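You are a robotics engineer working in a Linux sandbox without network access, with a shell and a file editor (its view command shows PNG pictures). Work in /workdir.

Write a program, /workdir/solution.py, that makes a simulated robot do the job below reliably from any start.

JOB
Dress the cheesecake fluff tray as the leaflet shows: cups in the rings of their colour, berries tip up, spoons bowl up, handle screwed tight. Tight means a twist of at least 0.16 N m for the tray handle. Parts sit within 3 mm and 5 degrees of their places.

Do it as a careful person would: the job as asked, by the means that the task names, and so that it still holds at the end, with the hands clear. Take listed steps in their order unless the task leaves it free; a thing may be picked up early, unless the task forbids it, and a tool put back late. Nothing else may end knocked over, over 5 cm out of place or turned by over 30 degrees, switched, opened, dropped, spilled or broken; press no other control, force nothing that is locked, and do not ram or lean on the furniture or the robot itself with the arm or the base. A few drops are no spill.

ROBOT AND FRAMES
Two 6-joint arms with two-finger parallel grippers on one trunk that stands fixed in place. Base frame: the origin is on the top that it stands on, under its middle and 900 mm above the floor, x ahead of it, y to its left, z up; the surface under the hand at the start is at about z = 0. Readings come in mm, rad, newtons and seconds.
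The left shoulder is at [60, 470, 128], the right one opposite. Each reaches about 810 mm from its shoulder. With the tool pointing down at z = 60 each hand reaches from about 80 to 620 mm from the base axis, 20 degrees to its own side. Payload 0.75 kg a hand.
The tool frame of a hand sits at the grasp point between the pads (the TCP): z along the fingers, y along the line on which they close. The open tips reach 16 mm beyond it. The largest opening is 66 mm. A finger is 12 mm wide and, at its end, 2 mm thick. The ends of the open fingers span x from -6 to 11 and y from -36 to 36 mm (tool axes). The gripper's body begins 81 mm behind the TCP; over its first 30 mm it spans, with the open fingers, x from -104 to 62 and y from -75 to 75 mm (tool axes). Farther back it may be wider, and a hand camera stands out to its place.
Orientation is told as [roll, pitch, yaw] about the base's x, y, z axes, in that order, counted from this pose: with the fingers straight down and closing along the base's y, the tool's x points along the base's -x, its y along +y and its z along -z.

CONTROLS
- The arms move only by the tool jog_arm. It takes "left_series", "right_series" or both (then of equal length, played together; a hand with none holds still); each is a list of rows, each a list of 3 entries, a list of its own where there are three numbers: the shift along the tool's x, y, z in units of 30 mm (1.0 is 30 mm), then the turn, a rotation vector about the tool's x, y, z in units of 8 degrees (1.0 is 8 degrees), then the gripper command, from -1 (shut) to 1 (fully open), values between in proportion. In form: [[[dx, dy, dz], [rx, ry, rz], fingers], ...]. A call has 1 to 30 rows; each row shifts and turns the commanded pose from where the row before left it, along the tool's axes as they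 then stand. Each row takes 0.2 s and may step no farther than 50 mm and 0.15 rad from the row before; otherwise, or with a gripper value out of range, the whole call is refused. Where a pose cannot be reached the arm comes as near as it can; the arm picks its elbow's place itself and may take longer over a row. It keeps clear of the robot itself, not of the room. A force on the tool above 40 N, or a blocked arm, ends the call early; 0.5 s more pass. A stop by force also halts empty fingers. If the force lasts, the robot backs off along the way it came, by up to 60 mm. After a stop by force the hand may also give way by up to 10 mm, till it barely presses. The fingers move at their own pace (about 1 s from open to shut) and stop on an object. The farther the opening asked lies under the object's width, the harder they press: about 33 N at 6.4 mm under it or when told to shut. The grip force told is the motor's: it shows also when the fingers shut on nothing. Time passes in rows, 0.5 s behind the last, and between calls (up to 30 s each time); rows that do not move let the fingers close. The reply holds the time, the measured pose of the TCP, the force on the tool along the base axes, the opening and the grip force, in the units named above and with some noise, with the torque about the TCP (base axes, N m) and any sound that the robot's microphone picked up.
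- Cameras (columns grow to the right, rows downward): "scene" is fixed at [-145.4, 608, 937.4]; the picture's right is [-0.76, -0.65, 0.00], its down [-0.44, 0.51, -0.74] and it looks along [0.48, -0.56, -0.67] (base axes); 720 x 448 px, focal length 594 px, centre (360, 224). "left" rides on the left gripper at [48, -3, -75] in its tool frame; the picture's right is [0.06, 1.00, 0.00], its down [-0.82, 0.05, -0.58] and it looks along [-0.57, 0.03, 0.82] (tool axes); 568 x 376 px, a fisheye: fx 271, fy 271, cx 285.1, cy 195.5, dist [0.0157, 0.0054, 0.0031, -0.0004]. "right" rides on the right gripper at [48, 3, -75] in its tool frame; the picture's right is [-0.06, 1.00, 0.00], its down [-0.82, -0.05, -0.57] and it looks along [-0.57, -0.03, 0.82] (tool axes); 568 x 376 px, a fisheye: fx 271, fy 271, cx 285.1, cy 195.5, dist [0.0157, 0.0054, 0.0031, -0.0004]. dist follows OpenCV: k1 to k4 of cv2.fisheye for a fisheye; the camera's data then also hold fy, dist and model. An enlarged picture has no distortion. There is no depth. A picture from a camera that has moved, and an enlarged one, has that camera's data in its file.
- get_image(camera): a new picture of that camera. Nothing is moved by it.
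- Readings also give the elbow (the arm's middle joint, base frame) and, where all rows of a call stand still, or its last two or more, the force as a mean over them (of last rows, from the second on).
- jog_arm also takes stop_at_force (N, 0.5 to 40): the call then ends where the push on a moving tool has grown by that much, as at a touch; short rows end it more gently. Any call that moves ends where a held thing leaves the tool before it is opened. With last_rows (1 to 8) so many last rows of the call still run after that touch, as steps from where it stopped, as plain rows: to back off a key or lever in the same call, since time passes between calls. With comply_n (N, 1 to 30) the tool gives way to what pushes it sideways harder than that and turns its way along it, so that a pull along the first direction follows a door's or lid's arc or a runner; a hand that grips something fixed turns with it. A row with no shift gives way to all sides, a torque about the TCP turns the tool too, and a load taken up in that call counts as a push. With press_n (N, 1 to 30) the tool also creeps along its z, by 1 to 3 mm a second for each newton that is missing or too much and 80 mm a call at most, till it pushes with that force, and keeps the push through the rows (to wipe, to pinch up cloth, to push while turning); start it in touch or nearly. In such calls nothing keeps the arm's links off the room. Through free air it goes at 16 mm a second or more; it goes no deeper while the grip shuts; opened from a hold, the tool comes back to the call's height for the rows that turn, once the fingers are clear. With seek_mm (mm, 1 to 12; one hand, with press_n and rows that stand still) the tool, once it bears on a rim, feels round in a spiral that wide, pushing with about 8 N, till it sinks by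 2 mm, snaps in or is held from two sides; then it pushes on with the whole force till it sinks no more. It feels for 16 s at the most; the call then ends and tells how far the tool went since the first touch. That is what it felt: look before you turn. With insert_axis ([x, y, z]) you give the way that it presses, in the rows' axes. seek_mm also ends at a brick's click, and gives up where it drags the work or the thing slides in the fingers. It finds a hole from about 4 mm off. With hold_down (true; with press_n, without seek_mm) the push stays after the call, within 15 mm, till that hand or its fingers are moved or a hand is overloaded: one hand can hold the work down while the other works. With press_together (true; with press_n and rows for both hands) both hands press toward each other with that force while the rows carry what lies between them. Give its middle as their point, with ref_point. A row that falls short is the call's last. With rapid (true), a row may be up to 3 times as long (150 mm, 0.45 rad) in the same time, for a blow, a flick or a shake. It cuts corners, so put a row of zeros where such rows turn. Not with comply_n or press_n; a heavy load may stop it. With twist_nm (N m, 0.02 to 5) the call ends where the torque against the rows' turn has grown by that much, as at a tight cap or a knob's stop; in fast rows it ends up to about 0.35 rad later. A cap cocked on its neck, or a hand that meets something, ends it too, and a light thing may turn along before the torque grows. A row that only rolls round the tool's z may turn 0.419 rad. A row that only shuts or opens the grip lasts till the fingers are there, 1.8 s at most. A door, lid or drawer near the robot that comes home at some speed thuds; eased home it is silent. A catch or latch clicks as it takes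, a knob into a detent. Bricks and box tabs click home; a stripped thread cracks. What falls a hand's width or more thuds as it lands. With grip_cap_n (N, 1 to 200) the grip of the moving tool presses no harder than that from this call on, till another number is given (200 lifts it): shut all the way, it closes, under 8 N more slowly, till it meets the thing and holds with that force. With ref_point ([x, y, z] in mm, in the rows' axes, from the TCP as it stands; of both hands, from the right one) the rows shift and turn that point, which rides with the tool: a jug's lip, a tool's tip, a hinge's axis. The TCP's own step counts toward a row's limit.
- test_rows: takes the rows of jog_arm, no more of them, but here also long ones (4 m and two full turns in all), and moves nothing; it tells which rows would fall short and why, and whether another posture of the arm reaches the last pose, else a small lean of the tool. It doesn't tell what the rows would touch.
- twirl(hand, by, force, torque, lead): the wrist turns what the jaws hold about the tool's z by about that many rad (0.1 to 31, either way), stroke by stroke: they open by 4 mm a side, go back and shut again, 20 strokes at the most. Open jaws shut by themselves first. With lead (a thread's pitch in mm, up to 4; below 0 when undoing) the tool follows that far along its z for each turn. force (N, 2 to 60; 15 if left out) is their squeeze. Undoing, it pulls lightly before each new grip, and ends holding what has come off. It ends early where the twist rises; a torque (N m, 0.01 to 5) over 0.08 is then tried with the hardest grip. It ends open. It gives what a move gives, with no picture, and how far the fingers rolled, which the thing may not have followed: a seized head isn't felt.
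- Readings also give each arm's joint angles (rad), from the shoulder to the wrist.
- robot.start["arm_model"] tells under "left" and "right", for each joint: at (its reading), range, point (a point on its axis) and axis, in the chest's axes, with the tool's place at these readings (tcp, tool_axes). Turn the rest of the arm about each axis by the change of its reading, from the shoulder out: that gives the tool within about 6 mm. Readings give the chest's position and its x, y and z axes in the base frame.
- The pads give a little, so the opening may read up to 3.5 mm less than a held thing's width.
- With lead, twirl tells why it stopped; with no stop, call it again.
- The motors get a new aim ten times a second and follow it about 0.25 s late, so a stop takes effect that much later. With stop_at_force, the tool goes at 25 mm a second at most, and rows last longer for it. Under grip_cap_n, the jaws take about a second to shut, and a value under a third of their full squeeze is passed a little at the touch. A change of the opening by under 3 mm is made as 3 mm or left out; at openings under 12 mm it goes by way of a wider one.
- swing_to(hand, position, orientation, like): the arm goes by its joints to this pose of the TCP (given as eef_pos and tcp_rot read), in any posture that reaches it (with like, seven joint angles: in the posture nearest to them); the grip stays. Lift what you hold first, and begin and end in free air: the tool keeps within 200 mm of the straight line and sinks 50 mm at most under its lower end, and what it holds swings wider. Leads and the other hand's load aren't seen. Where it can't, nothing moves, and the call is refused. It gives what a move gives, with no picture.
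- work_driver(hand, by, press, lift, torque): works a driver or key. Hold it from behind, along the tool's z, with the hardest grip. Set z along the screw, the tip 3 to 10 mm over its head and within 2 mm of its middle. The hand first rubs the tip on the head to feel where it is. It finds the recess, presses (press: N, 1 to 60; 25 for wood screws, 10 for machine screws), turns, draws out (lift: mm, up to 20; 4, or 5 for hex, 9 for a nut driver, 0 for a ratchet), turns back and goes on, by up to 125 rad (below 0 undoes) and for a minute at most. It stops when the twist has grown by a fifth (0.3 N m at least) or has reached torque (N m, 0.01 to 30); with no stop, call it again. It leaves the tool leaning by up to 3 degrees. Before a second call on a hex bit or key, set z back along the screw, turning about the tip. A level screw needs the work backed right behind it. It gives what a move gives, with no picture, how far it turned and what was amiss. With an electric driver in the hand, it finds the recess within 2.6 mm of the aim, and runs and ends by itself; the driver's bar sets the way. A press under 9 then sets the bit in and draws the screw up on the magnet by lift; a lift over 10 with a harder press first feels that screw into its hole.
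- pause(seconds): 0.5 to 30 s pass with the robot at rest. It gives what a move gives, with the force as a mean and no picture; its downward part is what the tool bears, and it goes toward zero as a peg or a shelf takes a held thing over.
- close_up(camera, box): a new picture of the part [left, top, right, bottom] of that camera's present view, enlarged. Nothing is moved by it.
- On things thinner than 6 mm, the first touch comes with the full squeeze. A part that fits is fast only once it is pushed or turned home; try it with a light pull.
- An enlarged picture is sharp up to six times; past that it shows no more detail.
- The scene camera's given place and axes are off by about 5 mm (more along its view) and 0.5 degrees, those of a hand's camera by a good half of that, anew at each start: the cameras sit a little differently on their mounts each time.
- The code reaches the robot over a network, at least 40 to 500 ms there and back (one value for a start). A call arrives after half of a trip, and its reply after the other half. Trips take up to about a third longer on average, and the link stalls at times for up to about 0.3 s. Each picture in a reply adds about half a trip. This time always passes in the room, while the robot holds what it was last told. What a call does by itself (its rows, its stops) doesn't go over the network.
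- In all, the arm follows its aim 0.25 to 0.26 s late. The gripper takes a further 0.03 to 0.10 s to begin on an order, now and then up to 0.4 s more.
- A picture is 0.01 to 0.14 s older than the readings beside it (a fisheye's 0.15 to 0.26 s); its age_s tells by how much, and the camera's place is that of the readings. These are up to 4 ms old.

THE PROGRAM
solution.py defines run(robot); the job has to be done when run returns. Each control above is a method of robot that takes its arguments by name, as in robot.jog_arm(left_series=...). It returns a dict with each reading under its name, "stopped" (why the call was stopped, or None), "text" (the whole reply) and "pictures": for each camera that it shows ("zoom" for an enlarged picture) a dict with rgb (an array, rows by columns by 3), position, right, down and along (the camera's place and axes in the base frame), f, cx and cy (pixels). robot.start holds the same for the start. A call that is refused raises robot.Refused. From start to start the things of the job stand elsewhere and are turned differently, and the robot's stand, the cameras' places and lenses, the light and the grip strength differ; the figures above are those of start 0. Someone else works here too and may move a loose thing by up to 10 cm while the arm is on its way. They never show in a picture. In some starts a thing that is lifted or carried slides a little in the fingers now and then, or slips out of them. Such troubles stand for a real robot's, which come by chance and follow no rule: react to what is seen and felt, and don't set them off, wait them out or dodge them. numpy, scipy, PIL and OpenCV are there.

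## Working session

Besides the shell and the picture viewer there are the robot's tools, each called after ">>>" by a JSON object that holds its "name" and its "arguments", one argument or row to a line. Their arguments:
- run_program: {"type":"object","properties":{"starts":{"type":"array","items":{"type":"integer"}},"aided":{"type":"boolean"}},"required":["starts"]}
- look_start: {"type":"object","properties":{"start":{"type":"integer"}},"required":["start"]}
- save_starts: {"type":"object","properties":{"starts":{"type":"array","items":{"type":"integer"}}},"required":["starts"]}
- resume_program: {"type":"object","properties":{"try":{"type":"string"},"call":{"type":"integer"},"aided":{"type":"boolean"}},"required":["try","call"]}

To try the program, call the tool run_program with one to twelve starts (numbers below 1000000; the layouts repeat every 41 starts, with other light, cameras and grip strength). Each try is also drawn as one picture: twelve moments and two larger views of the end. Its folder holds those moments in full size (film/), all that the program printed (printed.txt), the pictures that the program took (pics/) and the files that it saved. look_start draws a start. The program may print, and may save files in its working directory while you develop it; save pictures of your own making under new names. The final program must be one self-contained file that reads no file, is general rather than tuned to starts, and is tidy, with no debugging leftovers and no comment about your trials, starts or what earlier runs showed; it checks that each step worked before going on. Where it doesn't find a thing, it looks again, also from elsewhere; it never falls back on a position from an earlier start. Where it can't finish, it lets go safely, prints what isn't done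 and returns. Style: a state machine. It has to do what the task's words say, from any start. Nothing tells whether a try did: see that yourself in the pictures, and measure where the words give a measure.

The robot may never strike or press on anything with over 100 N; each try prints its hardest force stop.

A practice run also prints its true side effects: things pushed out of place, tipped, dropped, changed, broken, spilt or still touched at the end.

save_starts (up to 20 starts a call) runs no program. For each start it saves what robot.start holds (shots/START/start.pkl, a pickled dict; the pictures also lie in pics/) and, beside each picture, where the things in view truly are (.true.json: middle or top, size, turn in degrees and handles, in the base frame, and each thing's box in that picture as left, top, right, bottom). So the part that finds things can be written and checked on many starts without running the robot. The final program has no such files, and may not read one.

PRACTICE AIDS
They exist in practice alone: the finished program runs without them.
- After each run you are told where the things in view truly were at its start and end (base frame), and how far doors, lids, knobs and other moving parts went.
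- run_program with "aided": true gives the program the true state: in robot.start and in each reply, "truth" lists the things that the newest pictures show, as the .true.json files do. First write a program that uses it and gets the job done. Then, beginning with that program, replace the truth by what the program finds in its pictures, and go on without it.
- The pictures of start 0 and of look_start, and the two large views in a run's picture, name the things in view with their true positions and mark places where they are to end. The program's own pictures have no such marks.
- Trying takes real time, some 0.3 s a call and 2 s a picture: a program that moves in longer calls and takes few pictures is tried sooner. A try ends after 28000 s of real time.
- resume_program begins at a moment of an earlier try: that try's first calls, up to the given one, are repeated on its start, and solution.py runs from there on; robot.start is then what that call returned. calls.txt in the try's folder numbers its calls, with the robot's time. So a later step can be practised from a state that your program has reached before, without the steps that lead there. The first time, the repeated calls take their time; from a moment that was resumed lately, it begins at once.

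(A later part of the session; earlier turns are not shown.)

```bash
cd /workdir && ls && ls src dev runs && wc -l src/* dev/*.py && cat dev/build.sh && cat src/10_geometry.py src/20_view.py
```

```text
dev
pics
runs
shots
solution.py
src
start0
dev:
a1.py
a2.py
a3.py
a4.py
a5.py
a6.py
a7.py
a8.py
a9.py
base.py
build.sh
cal.py
cam.py
e1.py
e2.py
e3.py
f1.py
f2.py
kin.py
mk.sh
mont.py
pnp.py
pnp_006_start0.pkl
pnp_006_start2.pkl
pnp_008_start0.pkl
r4.py
r5.py
s009.py
sol.py
t1.py
t2.py
tap.py
x1.py
x2.py
x3.py
x3b.py
x4.py
x5.py
x6.py
x7.py
x8.py
z8.pkl

runs:
002_start1
004_start0
005_start0
006_start0
006_start2
007_start0
008_start0
009_start0
010_start0
011_start0
012_start0
013_start0
014_start0
015_start0
016_start0
017_start0
018_start0

src:
10_geometry.py
20_view.py
30_arm.py
40_tray.py
50_room.py
    95 src/10_geometry.py
   126 src/20_view.py
   304 src/30_arm.py
   109 src/40_tray.py
    99 src/50_room.py
    12 dev/a1.py
     6 dev/a2.py
    29 dev/a3.py
    24 dev/a4.py
     6 dev/a5.py
    10 dev/a6.py
    25 dev/a7.py
    42 dev/a8.py
    12 dev/a9.py
    39 dev/base.py
    43 dev/cal.py
    33 dev/cam.py
    16 dev/e1.py
    24 dev/e2.py
    40 dev/e3.py
    13 dev/f1.py
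    28 dev/f2.py
    24 dev/kin.py
    12 dev/mont.py
    65 dev/pnp.py
     9 dev/r4.py
     9 dev/r5.py
   810 dev/s009.py
   733 dev/sol.py
    21 dev/t1.py
    11 dev/t2.py
    35 dev/tap.py
    76 dev/x1.py
    11 dev/x2.py
    99 dev/x3.py
    94 dev/x3b.py
    42 dev/x4.py
    18 dev/x5.py
    23 dev/x6.py
    39 dev/x7.py
    16 dev/x8.py
  3282 total
#!/bin/bash
# build.sh [extra files]  -> solution.py ; also dev/sol.py (library without extras)
cd /workdir; cat src/[0-9]*.py > dev/sol.py; cat src/[0-9]*.py "$@" > solution.py; python3 -m py_compile solution.py && rm -rf __pycache__
import cv2
import numpy as np
from scipy.ndimage import gaussian_filter1d
from scipy.spatial.transform import Rotation

UP = np.array([0.0, 0.0, 1.0])
HAND_DOWN = np.diag([-1.0, 1.0, -1.0])


class Trouble(Exception):
    """A step did not work and cannot be put right where it stands."""


# ---------------------------------------------------------------- geometry

def rot(vector):
    return cv2.Rodrigues(np.asarray(vector, float))[0]


def rotvec(matrix):
    return Rotation.from_matrix(matrix).as_rotvec()


def frame(position, rotation=None):
    pose = np.eye(4)
    pose[:3, 3] = position
    if rotation is not None:
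        pose[:3, :3] = rotation
    return pose


def invert(pose):
    return frame(-pose[:3, :3].T @ pose[:3, 3], pose[:3, :3].T)


def apply(pose, points):
    return np.asarray(points, float) @ pose[:3, :3].T + pose[:3, 3]


def nudge(pose, twist):
    """The pose shifted by twist[:3] and turned about its own origin by twist[3:]."""
    return frame(pose[:3, 3] + twist[:3], rot(twist[3:]) @ pose[:3, :3])


def shifted(pose, by):
    return frame(pose[:3, 3] + by, pose[:3, :3])


def difference(pose, origin):
    """The twist that nudges origin into pose."""
    return np.r_[pose[:3, 3] - origin[:3, 3], rotvec(pose[:3, :3] @ origin[:3, :3].T)]


def unit(vectors):
    return vectors / (np.linalg.norm(vectors, axis=-1, keepdims=True) + 1e-12)


def heading(angle):
    return np.stack([np.cos(angle), np.sin(angle), np.zeros_like(angle)], -1)


def bearing(vector):
    return np.arctan2(vector[1], vector[0])


def wrap(angle):
    return (angle + np.pi) % (2 * np.pi) - np.pi


def span(a, b):
    """Distance in plan."""
    return float(np.hypot(a[0] - b[0], a[1] - b[1]))


def around(count):
    return heading(np.arange(count) * 2 * np.pi / count)


def hand_rotation(azimuth, tilt):
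    """Fingers leaning by tilt from straight down toward azimuth, closing level."""
    return rot(UP * azimuth) @ rot([0.0, -tilt, 0.0]) @ HAND_DOWN


def orthonormal(columns):
    u, _, vt = np.linalg.svd(np.array(columns, float).T)
    return u @ vt


def lever(offset):
    """Maps a twist about a point to the same twist about a point offset from it."""
    matrix = np.eye(6)
    matrix[:3, 3:] = np.cross(np.eye(3), offset).T
    return matrix


# ---------------------------------------------------------------- pictures

def camera_frame(picture):
    return frame(picture["position"], orthonormal([picture["right"], picture["down"], picture["along"]]))


class View:
    """A picture together with the pose of the camera that took it."""

    def __init__(self, picture, pose):
        self.rgb = np.asarray(picture["rgb"], np.float32)
        self.pose = pose
        self.focal = picture["f"]
        self.centre = np.array([picture["cx"], picture["cy"]]) - 0.5
        self.fisheye = np.array(picture["dist"]) if picture.get("model") == "fisheye" else None
        self.size = np.array(self.rgb.shape[1::-1])

    @property
    def eye(self):
        return self.pose[:3, 3]

    def _stretch(self, angle):
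        return 1 + np.polyval(np.r_[self.fisheye[::-1], 0.0], angle ** 2)

    def project(self, points):
        local = (np.asarray(points, float) - self.eye) @ self.pose[:3, :3]
        if self.fisheye is None:
            return local[..., :2] / np.maximum(local[..., 2:], 1e-3) * self.focal + self.centre
        radius = np.hypot(local[..., 0], local[..., 1]) + 1e-9
        angle = np.minimum(np.arctan2(radius, local[..., 2]), 1.8)
        return local[..., :2] * (angle * self._stretch(angle) / radius * self.focal)[..., None] + self.centre

    def ray(self, pixels):
        flat = (np.asarray(pixels, float) - self.centre) / self.focal
        radius = np.linalg.norm(flat, axis=-1, keepdims=True) + 1e-9
        angle = np.arctan(radius)
        if self.fisheye is not None:
            for _ in range(6):
                angle = radius / self._stretch(angle)
        return np.concatenate([flat * np.sin(angle) / radius, np.cos(angle)], -1) @ self.pose[:3, :3].T

    def hit(self, pixels, height):
        ray = self.ray(pixels)
        return self.eye + ray * ((height - self.eye[2]) / np.minimum(ray[..., 2:], -1e-3))

    def contains(self, pixels, margin=4):
        inside = np.all((pixels >= margin) & (pixels <= self.size - 1 - margin), -1)
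        if self.fisheye is not None:
            inside &= np.linalg.norm(pixels - self.centre, axis=-1) < 1.06 * self.focal
        return inside

    def colours(self, pixels, image=None):
        image = self.rgb if image is None else image
        grid = np.asarray(pixels, np.float32).reshape(-1, pixels.shape[-2], 2)
        values = cv2.remap(image, grid, None, cv2.INTER_LINEAR, borderMode=cv2.BORDER_REPLICATE)
        return values.reshape(pixels.shape[:-1] + image.shape[2:])

    def scale(self, point):
        """Pixels per millimetre at a point."""
        return self.focal / np.linalg.norm(point - self.eye)


class Profiles:
    """The colours of a picture along short lines across a model's curves."""

    STEP = 0.5
    PAD = 8

    def __init__(self, view, points, tangents, outward, reach):
        self.points = points
        self.origin = view.project(points)
        along = unit(view.project(points + 0.1 * tangents) - self.origin)
        self.normal = np.stack([along[:, 1], -along[:, 0]], 1)
        side = np.sum((view.project(points + 0.1 * outward) - self.origin) * self.normal, 1)
        self.normal *= np.where(side < 0, -1.0, 1.0)[:, None]
        steps = int(np.ceil(reach / self.STEP)) + self.PAD
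        self.offsets = np.arange(-steps, steps + 1) * self.STEP
        line = self.origin[:, None] + self.offsets[:, None] * self.normal[:, None]
        self.rgb = sum(view.colours(line + k * along[:, None]) for k in (-1, 0, 1)) / 3
        self.in_view = view.contains(self.origin, 6)
        self.taper = np.exp(-0.3 * (self.offsets / reach) ** 2)
        self.taper[:self.PAD] = self.taper[-self.PAD:] = 0

    def slope(self, values):
        """How much the values rise outward across an edge."""
        return gaussian_filter1d(values, 2, axis=1, order=1) * 5

    def best(self, strength):
        """The strongest edge of each line: its pixel, its strength, the colours inside and outside."""
        rows = np.arange(len(strength))
        index = np.clip((strength * self.taper).argmax(1), self.PAD, len(self.offsets) - 1 - self.PAD)
        near = self.rgb[rows[:, None], index[:, None] + np.arange(-5, 6)]
        inside, outside = near[:, 0], near[:, -1]
        step = outside - inside
        share = np.einsum("nkc,nc->nk", near - inside[:, None], step) / (np.sum(step ** 2, 1)[:, None] + 1e-6)
        shift = np.clip(5.5 - np.clip(share, -0.3, 1.3).sum(1), -2.5, 2.5) * self.STEP
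        pixels = self.origin + (self.offsets[index] + shift)[:, None] * self.normal
        return pixels, strength[rows, index], inside, outside


def align(view, pose, points, pixels, normals, spread, prior):
    """Moves a rigid model, about the origin of pose, till its points fall on the edges found for them.

    prior holds the expected size of each part of the twist. Gives the new pose, the
    misfit of each point in pixels and the information matrix of the twist.
    """
    local = apply(invert(pose), points)
    start, stiffness = pose, np.diag(1 / np.asarray(prior, float) ** 2)
    for _ in range(8):
        world = apply(pose, local)
        seen = view.project(world)
        misfit = np.sum((pixels - seen) * normals, 1)
        gradient = np.stack([np.sum((view.project(world + 0.01 * axis) - seen) * normals, 1) / 0.01
                             for axis in np.eye(3)], 1)
        jacobian = np.hstack([gradient, np.cross(world - pose[:3, 3], gradient)])
        weighted = jacobian.T / (spread ** 2 + misfit ** 2)
        information = weighted @ jacobian
        pull = weighted @ misfit - stiffness @ difference(pose, start)
        pose = nudge(pose, np.linalg.solve(information + stiffness, pull))
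    return pose, misfit, information


def warmth(rgb):
    return np.log((rgb[..., 0] + 12) / (rgb[..., 2] + 12))
```

```bash
cd /workdir && cat src/30_arm.py
```

```text
# ---------------------------------------------------------------- the arms

PINCH = np.array([3.7, 0.0, 13.0])     # where the fingertips bear on a thing, tool frame
FULL_OPENING = 65.9
WRIST_TO_TCP = 200.0


class Chain:
    """An arm as its motors see it, and the errors by which the real arm differs from that."""

    # joint zeros, base shift and turn, camera shift and turn, bending under the hand's weight
    EXPECTED = np.r_[0.02, 0.01, 0.015, 0.05, 0.04, 0.04, 15, 15, 8, 0.008, 0.008, 0.1,
                     2.5, 2.5, 2.5, 0.005, 0.005, 0.005, 1e-6, 0.002, 0.003, 0.006, 0.006, 1e-6]

    def __init__(self, start, side):
        model = start["arm_model"][side]
        self.driven = [i for i, axis in enumerate(model["axis"]) if np.any(axis)]
        chest = np.array(start[side + "_eef_pos"]) - model["tcp"]
        self.rest = np.array(model["at"])[self.driven]
        self.limits = np.array(model["range"])[self.driven]
        self.points = np.array(model["point"])[self.driven] + chest
        self.axes = unit(np.array(model["axis"])[self.driven])
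        self.tool = frame(model["tcp"] + chest, orthonormal(model["tool_axes"]))
        self.mount = invert(read_pose(start, side)) @ camera_frame(start["pictures"][side])
        self.length = np.linalg.norm(np.diff(self.points[[1, 2, 4]], axis=0), axis=1).sum()
        self.errors = np.zeros(len(self.EXPECTED))

    def nominal(self, angles):
        """Tool pose, Jacobian and joint places for these joint angles."""
        pose, axes, points = np.eye(4), np.empty((6, 3)), np.empty((6, 3))
        for i in range(6):
            axes[i], points[i] = pose[:3, :3] @ self.axes[i], apply(pose, self.points[i])
            turn = rot(self.axes[i] * (angles[i] - self.rest[i]))
            pose = pose @ frame(self.points[i] - turn @ self.points[i], turn)
        pose = pose @ self.tool
        return pose, np.vstack([np.cross(axes, pose[:3, 3] - points).T, axes.T]), points

    def weight_torques(self, angles):
        pose, jacobian, _ = self.nominal(angles)
        return -0.01 * (lever(-125 * pose[:3, 2]) @ jacobian)[2]

    def real(self, angles):
        """As nominal, for the arm with its errors."""
        bent = angles + self.errors[:6] + self.errors[18:] * self.weight_torques(angles)
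        pose, jacobian, points = self.nominal(bent)
        base = nudge(frame(self.points[1]), self.errors[6:12]) @ frame(-self.points[1])
        return base @ pose, np.kron(np.eye(2), base[:3, :3]) @ jacobian, apply(base, points)

    @property
    def shoulder(self):
        return self.points[1] + self.errors[6:9]

    def strain(self, pose):
        """How far the arm has to stretch for a tool pose; 1 is as far as it can."""
        return np.linalg.norm(apply(pose, [0, 0, -WRIST_TO_TCP]) - self.shoulder) / (self.length - 6)

    def real_mount(self):
        return nudge(self.mount, self.errors[12:18])

    def solve(self, target, angles, model):
        """The joint angles near these at which the model has the target pose, or None."""
        for _ in range(40):
            pose, jacobian, _ = model(angles)
            step = np.linalg.solve(jacobian, difference(target, pose))
            largest = np.abs(step).max()
            angles = angles + step * min(1.0, 0.25 / (largest + 1e-12))
            if largest < 2e-4:
                return angles
        return None

    def calibrate(self, sightings, fingers):
        """Fits the errors to camera poses seen at known joint angles and to the camera's pose on the tool.

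        Gives how far each sighting lies from the fit, in its own standard deviations.
        """
        trust = np.ones(len(sightings))
        for _ in range(6):
            normal = np.diag(1 / self.EXPECTED ** 2)
            pull = -normal @ self.errors
            misfits = []
            for (angles, seen, information), share in zip(sightings, trust):
                tool, jacobian, _ = self.real(angles)
                camera = tool @ self.real_mount()
                joints = lever(camera[:3, 3] - tool[:3, 3]) @ jacobian
                effect = np.hstack([joints, lever(camera[:3, 3] - self.shoulder), np.kron(np.eye(2), tool[:3, :3]),
                                    joints * self.weight_torques(angles)])
                misfit = difference(seen, camera)
                misfits.append(np.sqrt(misfit @ information @ misfit / 6))
                normal = normal + share * effect.T @ information @ effect
                pull = pull + share * effect.T @ information @ misfit
            if fingers is not None:
                normal[12:18, 12:18] += fingers[1]
                pull[12:18] += fingers[1] @ difference(fingers[0], self.real_mount())
            self.errors = self.errors + np.linalg.solve(normal, pull)
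            misfits = np.array(misfits)
            trust = 1 / (1 + (misfits / max(3.0, 2 * np.median(misfits))) ** 2)
        return misfits


def read_pose(reply, side):
    rotation = Rotation.from_euler("xyz", reply[side + "_tcp_rot"]).as_matrix() @ HAND_DOWN
    return frame(reply[side + "_eef_pos"], rotation)


class Friction:
    """How far each joint trails its command, learnt from the moves made.

    The state holds, six values each: the offset of the commanded pose, the dead bands, their
    growth with the load, the sag under the load, and a part that drifts as the joints turn.
    """

    OFFSET = np.r_[4.0, 4.0, 4.0, 0.01, 0.01, 0.01]

    def __init__(self, chain):
        self.chain, self.origin = chain, chain.tool[:3, 3]
        self.state = np.r_[np.zeros(6), 0.0027, 0.005, 0.009, 0.003, 0.004, 0.003, 0, 0.003, 0, 0, 0, 0,
                           0, -0.005, -0.003, 0, 0, 0, np.zeros(6)]
        self.doubt = np.diag(np.r_[self.OFFSET, 0.3 * self.state[6:12], 0, 0.001, 0, 0, 0, 0,
                                   0, 0.003, 0.002, 0.003, 0.003, 0, np.full(6, 0.002)] ** 2)

    def _terms(self, angles, side):
        pose, jacobian, _ = self.chain.nominal(angles)
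        load = self.chain.weight_torques(angles)
        return np.hstack([np.linalg.solve(jacobian, lever(pose[:3, 3] - self.origin)), np.diag(side),
                          np.diag(side * np.abs(load)), np.diag(load), np.eye(6)])

    def lag(self, angles, side):
        return self._terms(angles, side) @ self.state

    def side(self, angles, lag):
        """Where in its dead band each joint lies, from -1 to 1."""
        middle = self.lag(angles, np.zeros(6))
        return np.clip((lag - middle) / (self.lag(angles, np.ones(6)) - middle), -1, 1)

    def forget_offset(self, origin):
        self.origin = origin
        self.state[:6] = self.doubt[:6] = self.doubt[:, :6] = 0
        self.doubt[:6, :6] = np.diag(self.OFFSET ** 2)

    def learn(self, angles, lag, side, travel):
        keep = np.r_[np.ones(24), np.full(6, np.exp(-0.02 - 3 * np.abs(travel).max()))]
        self.state *= keep
        self.doubt = self.doubt * np.outer(keep, keep) + np.diag(1 - keep ** 2) * 0.003 ** 2
        for row, seen, way, far in zip(self._terms(angles, side), lag, side, travel):
            if abs(way) > 0.99 and abs(far) > 0.0015:
                surprise = seen - row @ self.state
                noise = 0.0025 ** 2 + 0.15 * surprise ** 2
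                gain = self.doubt @ row / (row @ self.doubt @ row + noise)
                self.state += gain * surprise
                self.doubt -= np.outer(gain, row @ self.doubt)
        self.state[6:18] = np.maximum(self.state[6:18], np.r_[np.full(6, 0.001), np.zeros(6)])


class Arm:
    """Moves one hand to real poses and takes its pictures."""

    def __init__(self, robot, side):
        self.robot, self.side = robot, side
        self.chain = Chain(robot.start, side)
        self.friction = Friction(self.chain)
        self.lens = View(robot.start["pictures"][side], np.eye(4))
        self.sightings, self.fingers = [], None
        self.grip = 1.0
        self.angles = self.chain.rest
        self.read(robot.start)
        self.command = self.angles.copy()

    def read(self, reply):
        self.reply = reply
        rough = np.array(reply[self.side + "_joint angles"])[self.chain.driven]
        self._locate(read_pose(reply, self.side), rough)
        self.opening = reply[self.side + "_width"]

    def _locate(self, pose, rough):
        exact = self.chain.solve(pose, rough, self.chain.nominal)
        self.angles = exact if exact is not None and np.abs(exact - rough).max() < 0.05 else rough

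    @property
    def pose(self):
        return self.chain.real(self.angles)[0]

    def _view(self, picture):
        self._locate(camera_frame(picture) @ invert(self.chain.mount), self.angles)
        view = View(picture, self.pose @ self.chain.real_mount())
        view.arm, view.angles, view.hand, view.opening = self, self.angles, self.pose, self.opening
        return view

    def look(self):
        return self._view(self.robot.get_image(camera=self.side)["pictures"][self.side])

    def look_at(self, points, margin=12):
        """An enlarged picture of what lies round these points."""
        self.lens.pose = self.pose @ self.chain.real_mount()
        pixels = self.lens.project(np.atleast_2d(points))
        half = np.clip(np.ptp(pixels, axis=0).max() / 2 + margin, 45, self.lens.size.min() / 2 - 1)
        middle = np.clip((pixels.min(0) + pixels.max(0)) / 2, half, self.lens.size - half)
        box = [int(v) for v in np.r_[middle - half, middle + half]]
        return self._view(self.robot.close_up(camera=self.side, box=box)["pictures"]["zoom"])

    def trace(self, poses, stride=25.0, angles=None):
        """Joint angles along straight lines through the poses, easing off at the end; None if out of reach."""
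        angles = self.angles if angles is None else angles
        here, path = self.chain.real(angles)[0], []
        for goal in poses:
            change = difference(goal, here)
            length = max(np.linalg.norm(change[:3]), 250 * np.linalg.norm(change[3:]), 1e-6)
            marks = list(np.linspace(0, 1, int(np.ceil(length / stride)) + 1)[1:])
            if goal is poses[-1] and length / len(marks) > 6:
                marks.insert(-1, 1 - 0.3 / len(marks))
            for mark in marks:
                angles = self.chain.solve(nudge(here, change * mark), angles, self.chain.real)
                if angles is None or not self.within_limits(angles):
                    return None
                path.append(angles)
            here = goal
        return path

    def within_limits(self, angles):
        low, high = self.chain.limits.T
        points = self.chain.nominal(angles)[2]
        bend = np.cross(points[2] - points[1], points[4] - points[2]) @ np.cross(UP, points[4] - points[1])
        stretch = np.linalg.norm(points[4] - points[1])
        return np.all((angles > low + 0.04) & (angles < high - 0.04)) and bend > 0 and stretch < self.chain.length - 3

    def _rows(self, commands):
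        """Rows for jog_arm, and the joint command that each ends at."""
        rows, ends, last = [], [], self.command
        for command in commands:
            here = self.chain.nominal(last)[0]
            change = difference(self.chain.nominal(command)[0], here)
            parts = int(max(np.linalg.norm(change[:3]) / 45, np.linalg.norm(change[3:]) / 0.135)) + 1
            for part in range(1, parts + 1):
                ends.append(last + (command - last) * part / parts)
                there = self.chain.nominal(ends[-1])[0]
                step = invert(here) @ there
                rows.append([(step[:3, 3] / 30).tolist(), (np.degrees(rotvec(step[:3, :3])) / 8).tolist(), self.grip])
                here = there
            last = command
        return rows, ends

    def _jog(self, rows, **options):
        self.read(self.robot.jog_arm(**{self.side + "_series": rows}, **options))
        return self.reply["stopped"]

    def follow(self, path, **options):
        """Runs along the joint path with each joint's lag added. Gives why it was stopped, or None."""
        start = previous = self.angles
        side = self.friction.side(start, self.command - start)
        commands, turned = [], start.copy()
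        for angles in path:
            step = angles - previous
            turned = np.where(step * side < 0, previous, turned)
            side = np.clip(side + step / 0.0006, -1, 1)
            commands.append(angles + self.friction.lag(angles, side))
            previous = angles
        rows, ends = self._rows(commands + commands[-1:])
        for first in range(0, len(rows), 30):
            stopped = self._jog(rows[first:first + 30], **options)
            if stopped:
                self.resume()
                return stopped
            self.command = ends[min(first + 30, len(rows)) - 1]
        self.lag_seen = (self.angles, self.command - self.angles, side, previous - turned)
        return None

    def resume(self):
        """Takes up the command anew after the robot has changed it."""
        self.command = self.angles.copy()
        self.friction.forget_offset(self.pose[:3, 3])

    def move(self, *poses, stride=25.0, free=True, **options):
        """Moves through the poses; free tells that nothing is touched on the way."""
        path = self.trace(poses, stride)
        if path is None:
            raise Trouble("the %s arm cannot reach a pose it needs" % self.side)
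        stopped = self.follow(path, **options)
        if free and not stopped:
            self.friction.learn(*self.lag_seen)
        return stopped

    def miss(self, target, point=PINCH):
        """How far a point of the tool frame lies from where the target pose would put it."""
        return apply(self.pose, point) - apply(target, point)

    def aimed(self, target, point=PINCH):
        """The pose that puts a point of the tool frame where the target does, and leaves a slight lean as it is."""
        lean = difference(self.pose, target)[3:]
        rotation = rot(lean * min(1.0, 0.012 / (np.linalg.norm(lean) + 1e-9))) @ target[:3, :3]
        return frame(apply(target, point) - rotation @ point, rotation)

    def settle(self, target, point=PINCH, within=(0.7, 0.7, 1.5), tries=6):
        """Corrects in small steps till the point of the tool frame is where the target pose puts it."""
        for attempt in range(tries):
            if np.linalg.norm(self.miss(target, point) / within) < 1 + 0.12 * attempt:
                break
            self.move(self.aimed(target, point))
        return np.linalg.norm(self.miss(target, point) / within)

    def set_opening(self, opening, force=200):
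        self.grip = float(np.clip(2 * opening / FULL_OPENING - 1, -1, 1))
        rows = [[[0, 0, 0], [0, 0, 0], self.grip]] * 3
        return self._jog(rows, grip_cap_n=force)
```

```bash
cd /workdir && cat src/40_tray.py src/50_room.py
```

```text
# ---------------------------------------------------------------- the tray and the fingers in a picture

BOARD = 64.0                # height of the board that everything stands on
DECK = BOARD + 18.0         # the tray's upper face
WELL_FLOOR = DECK - 10.0
SLEEVE_TOP = DECK + 28.0
TRAY_RADIUS, RING_RADIUS = 120.0, 29.0
WELLS = 80.0 * around(6)    # tray frame: origin on the deck, x through a vanilla ring
SLEEVES = 104.0 * around(12)[1::2]


def tray_outline():
    """Points of the rings' outer edges and of the deck's rim, with the way to the blue side."""
    spokes, rim = around(48), around(144)
    points = np.vstack([well + RING_RADIUS * spokes for well in WELLS] + [TRAY_RADIUS * rim])
    return points, np.vstack([spokes] * 6 + [-rim]), np.arange(len(points)) >= 6 * len(spokes)


def spot_tray(view):
    """The tray's rough pose from a plan view of the picture, or None."""
    cell, half = 3.0, 150
    ticks = np.arange(-half, half + 1) * cell
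    middle = view.hit(view.centre, DECK)
    middle = view.eye + unit(middle - view.eye) * [1, 1, 0] * min(np.linalg.norm(middle - view.eye), 1500) * 0.8
    grid = np.stack(np.meshgrid(ticks + middle[0], ticks + middle[1], [DECK], indexing="ij"), -1)[:, :, 0]
    pixels = view.project(grid)
    plan = view.colours(pixels)
    lit = view.contains(pixels) & (plan.mean(-1) > 55)
    blue = lit & (warmth(plan) < -0.06) & (warmth(plan) > -0.75)
    evidence = (blue * 1.0 - (lit & (warmth(plan) > 0))).astype(np.float32)
    offsets = np.stack(np.meshgrid(ticks[half - 45:half + 46], ticks[half - 45:half + 46], indexing="ij"), -1)
    best = (0.0, None)
    for angle in np.radians(np.arange(0, 60, 5)):
        wells = WELLS @ rot(UP * angle).T
        ring = np.linalg.norm(offsets[:, :, None] - wells[:, :2], axis=-1).min(-1) < RING_RADIUS
        pattern = np.where(ring, -1.2, np.where(np.linalg.norm(offsets, axis=-1) < TRAY_RADIUS, 1.0, -0.4))
        match = cv2.matchTemplate(evidence, pattern.astype(np.float32), cv2.TM_CCORR) / np.abs(pattern).sum()
        i, j = np.unravel_index(match.argmax(), match.shape)
        if match[i, j] > best[0]:
            best = (match[i, j], frame(grid[i + 45, j + 45], rot(UP * angle)))
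    return best[1] if best[0] > 0.33 else None


def fit_tray(view, pose, reaches, prior, hidden=None):
    """Fits the tray's edges in a picture. Gives its pose, the information on that, and the share and count found."""
    points, blue_side, is_rim = tray_outline()
    for reach in reaches:
        world, outward = apply(pose, points), blue_side @ pose[:3, :3].T
        lines = Profiles(view, world, np.cross(outward, UP), outward, reach)
        pixels, strength, warm, blue = lines.best(-lines.slope(warmth(lines.rgb)))
        expected = lines.in_view & ~(is_rim & (np.sum((world - view.eye) * outward, 1) > 0))
        if hidden is not None:
            expected &= ~hidden(view, world)
        found = (expected & (strength > 0.12) & (warmth(blue) < warmth(warm) - 0.15) & (warmth(blue) < 0.03)
                 & (blue.mean(1) > 45) & (warm.mean(1) > 40))
        if found.sum() < 20:
            return pose, np.zeros((6, 6)), 0.0, 0
        pose, misfit, information = align(view, pose, world[found], pixels[found], lines.normal[found],
                                          max(0.5, reach / 5), prior)
    good = int(np.sum(np.abs(misfit) < 0.8))
    return pose, information, good / expected.sum(), good


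def finger_outline(opening):
    """The edges of the fingertips that the hand's camera sees: points, tangents and outward ways, tool frame."""
    parts = []
    for side in (-1, 1):
        y = side * opening / 2
        for corner, tangent, outward, steps in (
                ([-0.83, y, 15.3], [-0.363, side * 0.102, -1], [0, -side, 0], np.linspace(2, 30, 24)),
                ([-0.83, y, 15.3], [1, 0, 0], [0, -side, 0], np.linspace(2, 8, 6)),
                ([9.23, y + side * 1.65, 15.3], [0.19, side * 0.467, -1], [1, 0, 0.3], np.linspace(2, 22, 24))):
            parts += [(np.array(corner) + step * np.array(tangent), tangent, outward) for step in steps]
    return [np.array(column, float) for column in zip(*parts)]


def fit_fingers(views, mount):
    """The camera's pose on the tool and the information on it, from pictures with the fingers open."""
    points, tangents, outward = finger_outline(views[0].opening)
    blend = View.__new__(View)
    blend.__dict__.update(views[0].__dict__, pose=mount, rgb=np.mean([view.rgb for view in views], 0))
    hand = frame(mount[:3, 3])
    local = points - mount[:3, 3]
    for reach in (18, 8, 3, 2):
        world = apply(hand, local)
        lines = Profiles(blend, world, tangents, outward, reach)
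        pixels, strength, _, _ = lines.best(lines.slope(np.log(lines.rgb.mean(-1) + 25)))
        found = strength > 0.1
        hand, misfit, information = align(blend, hand, world[found], pixels[found], lines.normal[found],
                                          max(0.5, reach / 5), [4, 4, 4, 0.007, 0.007, 0.007])
    if np.sum(np.abs(misfit) < 0.8) < 0.7 * len(points):
        return None
    return frame(mount[:3, 3]) @ invert(hand) @ mount, loosen(information, 0.15, 0.002)


def loosen(information, shift, turn):
    """The information left when an error of this size is added to a pose."""
    extra = np.diag([shift] * 3 + [turn] * 3) ** 2
    return np.linalg.solve(np.eye(6) + information @ extra, information)


def sighting(view, tray, seen, information):
    """Where the camera stood, given that the tray stands at one pose and was seen at another."""
    correction = tray @ invert(seen)
    camera = correction @ view.pose
    to_tray = np.kron(np.eye(2), correction[:3, :3].T) @ lever(tray[:3, 3] - camera[:3, 3])
    return view.angles, camera, to_tray.T @ loosen(information, 0.12, 0.0007) @ to_tray


# ---------------------------------------------------------------- keeping clear

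BACK_WALL, SIDE_WALL = 545.0, 640.0    # the room left to the arms: ahead of the robot and to either side
WAY_MARGIN = 11.0                      # clearance kept on the way, mm


def hand_spheres(opening):
    """Spheres (x, y, z, radius) that cover the gripper, tool frame."""
    spheres = []
    for depth in (0, 5, 11, 18, 26, 35, 45, 55, 66, 78):
        xs = np.linspace(-0.8 - 0.4 * min(depth, 68), 9.2 + 0.26 * min(depth, 68), 2 + depth // 15)
        ys = opening / 2 + np.linspace(0.1 * depth, 1.7 + 0.48 * depth, 2 + depth // 25)
        spheres += [(x, side * y, 15.3 - depth, 0.3) for x in xs for y in ys for side in (-1, 1)]
    spheres += [(x, y, -82, 11) for x in (-10, 10) for y in range(-68, 69, 17)]
    spheres += [(50, 0, -84, 14), (32, 0, -92, 14), (0, 0, -125, 42), (0, 0, -160, 42), (0, 0, -200, 42)]
    spheres += [(x, 0, -114, 32) for x in (-45, -75, -102)]
    return np.array(spheres, float)


def arm_spheres(chain, angles):
    joints = chain.real(angles)[2]
    shares = np.linspace(0, 1, 8)[:, None]
    centres = np.vstack([joints[1] + (0.5 + shares / 2) * (joints[2] - joints[1]),
                         joints[2] + shares * (joints[4] - joints[2])])
    return np.c_[centres, np.full(len(centres), 42.0)]


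def carried(pose, spheres):
    return np.c_[apply(pose, spheres[:, :3]), spheres[:, 3]]


def hand_at(point, azimuth, tilt):
    """The tool pose that has the fingertips at a point."""
    rotation = hand_rotation(azimuth, tilt)
    return frame(point - rotation @ PINCH, rotation)


def between(start, goal, stride=10.0):
    change = difference(goal, start)
    steps = int(max(np.linalg.norm(change[:3]), 150 * np.linalg.norm(change[3:])) / stride) + 1
    return [nudge(start, change * share) for share in np.linspace(0, 1, steps + 1)]


class Room:
    """What an arm has to keep clear of: a floor, the walls, upright posts (x, y, radius, top) and spheres."""

    def __init__(self, floor, posts=(), spheres=()):
        self.floor = floor
        self.posts = np.reshape(posts, (-1, 4)).astype(float)
        self.spheres = np.reshape(spheres, (-1, 4)).astype(float)

    def clearance(self, spheres):
        x, y, z, radius = spheres.T
        gap = np.minimum.reduce([z - self.floor, BACK_WALL + 0.25 * (z - BOARD) - x, SIDE_WALL - np.abs(y)])
        if len(self.posts):
            beside = np.hypot(x[:, None] - self.posts[:, 0], y[:, None] - self.posts[:, 1]) - self.posts[:, 2]
            above = z[:, None] - self.posts[:, 3]
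            apart = np.where((beside > 0) & (above > 0), np.hypot(beside, above), np.maximum(beside, above))
            gap = np.minimum(gap, apart.min(1))
        if len(self.spheres):
            apart = np.linalg.norm(spheres[:, None, :3] - self.spheres[:, :3], axis=-1) - self.spheres[:, 3]
            gap = np.minimum(gap, apart.min(1))
        return float((gap - radius).min())

    def along(self, poses, spheres):
        """The least clearance of spheres that ride with the tool through these poses."""
        return min(self.clearance(carried(pose, spheres)) for pose in poses)

    def route(self, arm, goal, spheres):
        """Poses by which the hand, with these spheres, gets from where it is to the goal; None if there are none."""
        start = arm.pose
        ends = [(pose[:3, 3], self.along([pose], spheres) - 1.0) for pose in (start, goal)]

        def clear(pose):
            need = min([WAY_MARGIN] + [gap + 0.15 * np.linalg.norm(pose[:3, 3] - end) for end, gap in ends])
            return self.along([pose], spheres) >= need

        middle = nudge(start, difference(goal, start) / 2)
        inward = unit((arm.chain.shoulder - middle[:3, 3]) * [1, 1, 0])
        sideways = np.cross(UP, unit((goal - start)[:3, 3] * [1, 1, 0]))
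        low = min(start[2, 3], goal[2, 3])
        options = [(0.0, [goal])]
        for height in np.arange(low, 380, 12.0):
            up, mid, over = (shifted(pose, UP * max(0.0, height - pose[2, 3])) for pose in (start, middle, goal))
            options.append((height - low + 1, [up, over, goal]))
            for detour in (60 * inward, 140 * inward, 60 * sideways, -60 * sideways):
                options.append((height - low + 2 * np.linalg.norm(detour), [up, shifted(mid, detour), over, goal]))
            for back in (25, 50, 90):
                options.append((height - low + 2 * back, [up, shifted(over, back * inward), goal]))
                options.append((height - low + 2 * back, [shifted(up, back * inward), over, goal]))
        for _, poses in sorted(options, key=lambda option: option[0]):
            if any(arm.chain.strain(pose) > 1 for pose in poses):
                continue
            if not all(clear(pose) for a, b in zip([start] + poses, poses) for pose in between(a, b)):
                continue
            path = arm.trace(poses)
            if path is not None and min(self.clearance(arm_spheres(arm.chain, angles)) for angles in path) > 0:
                return poses
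        return None
```

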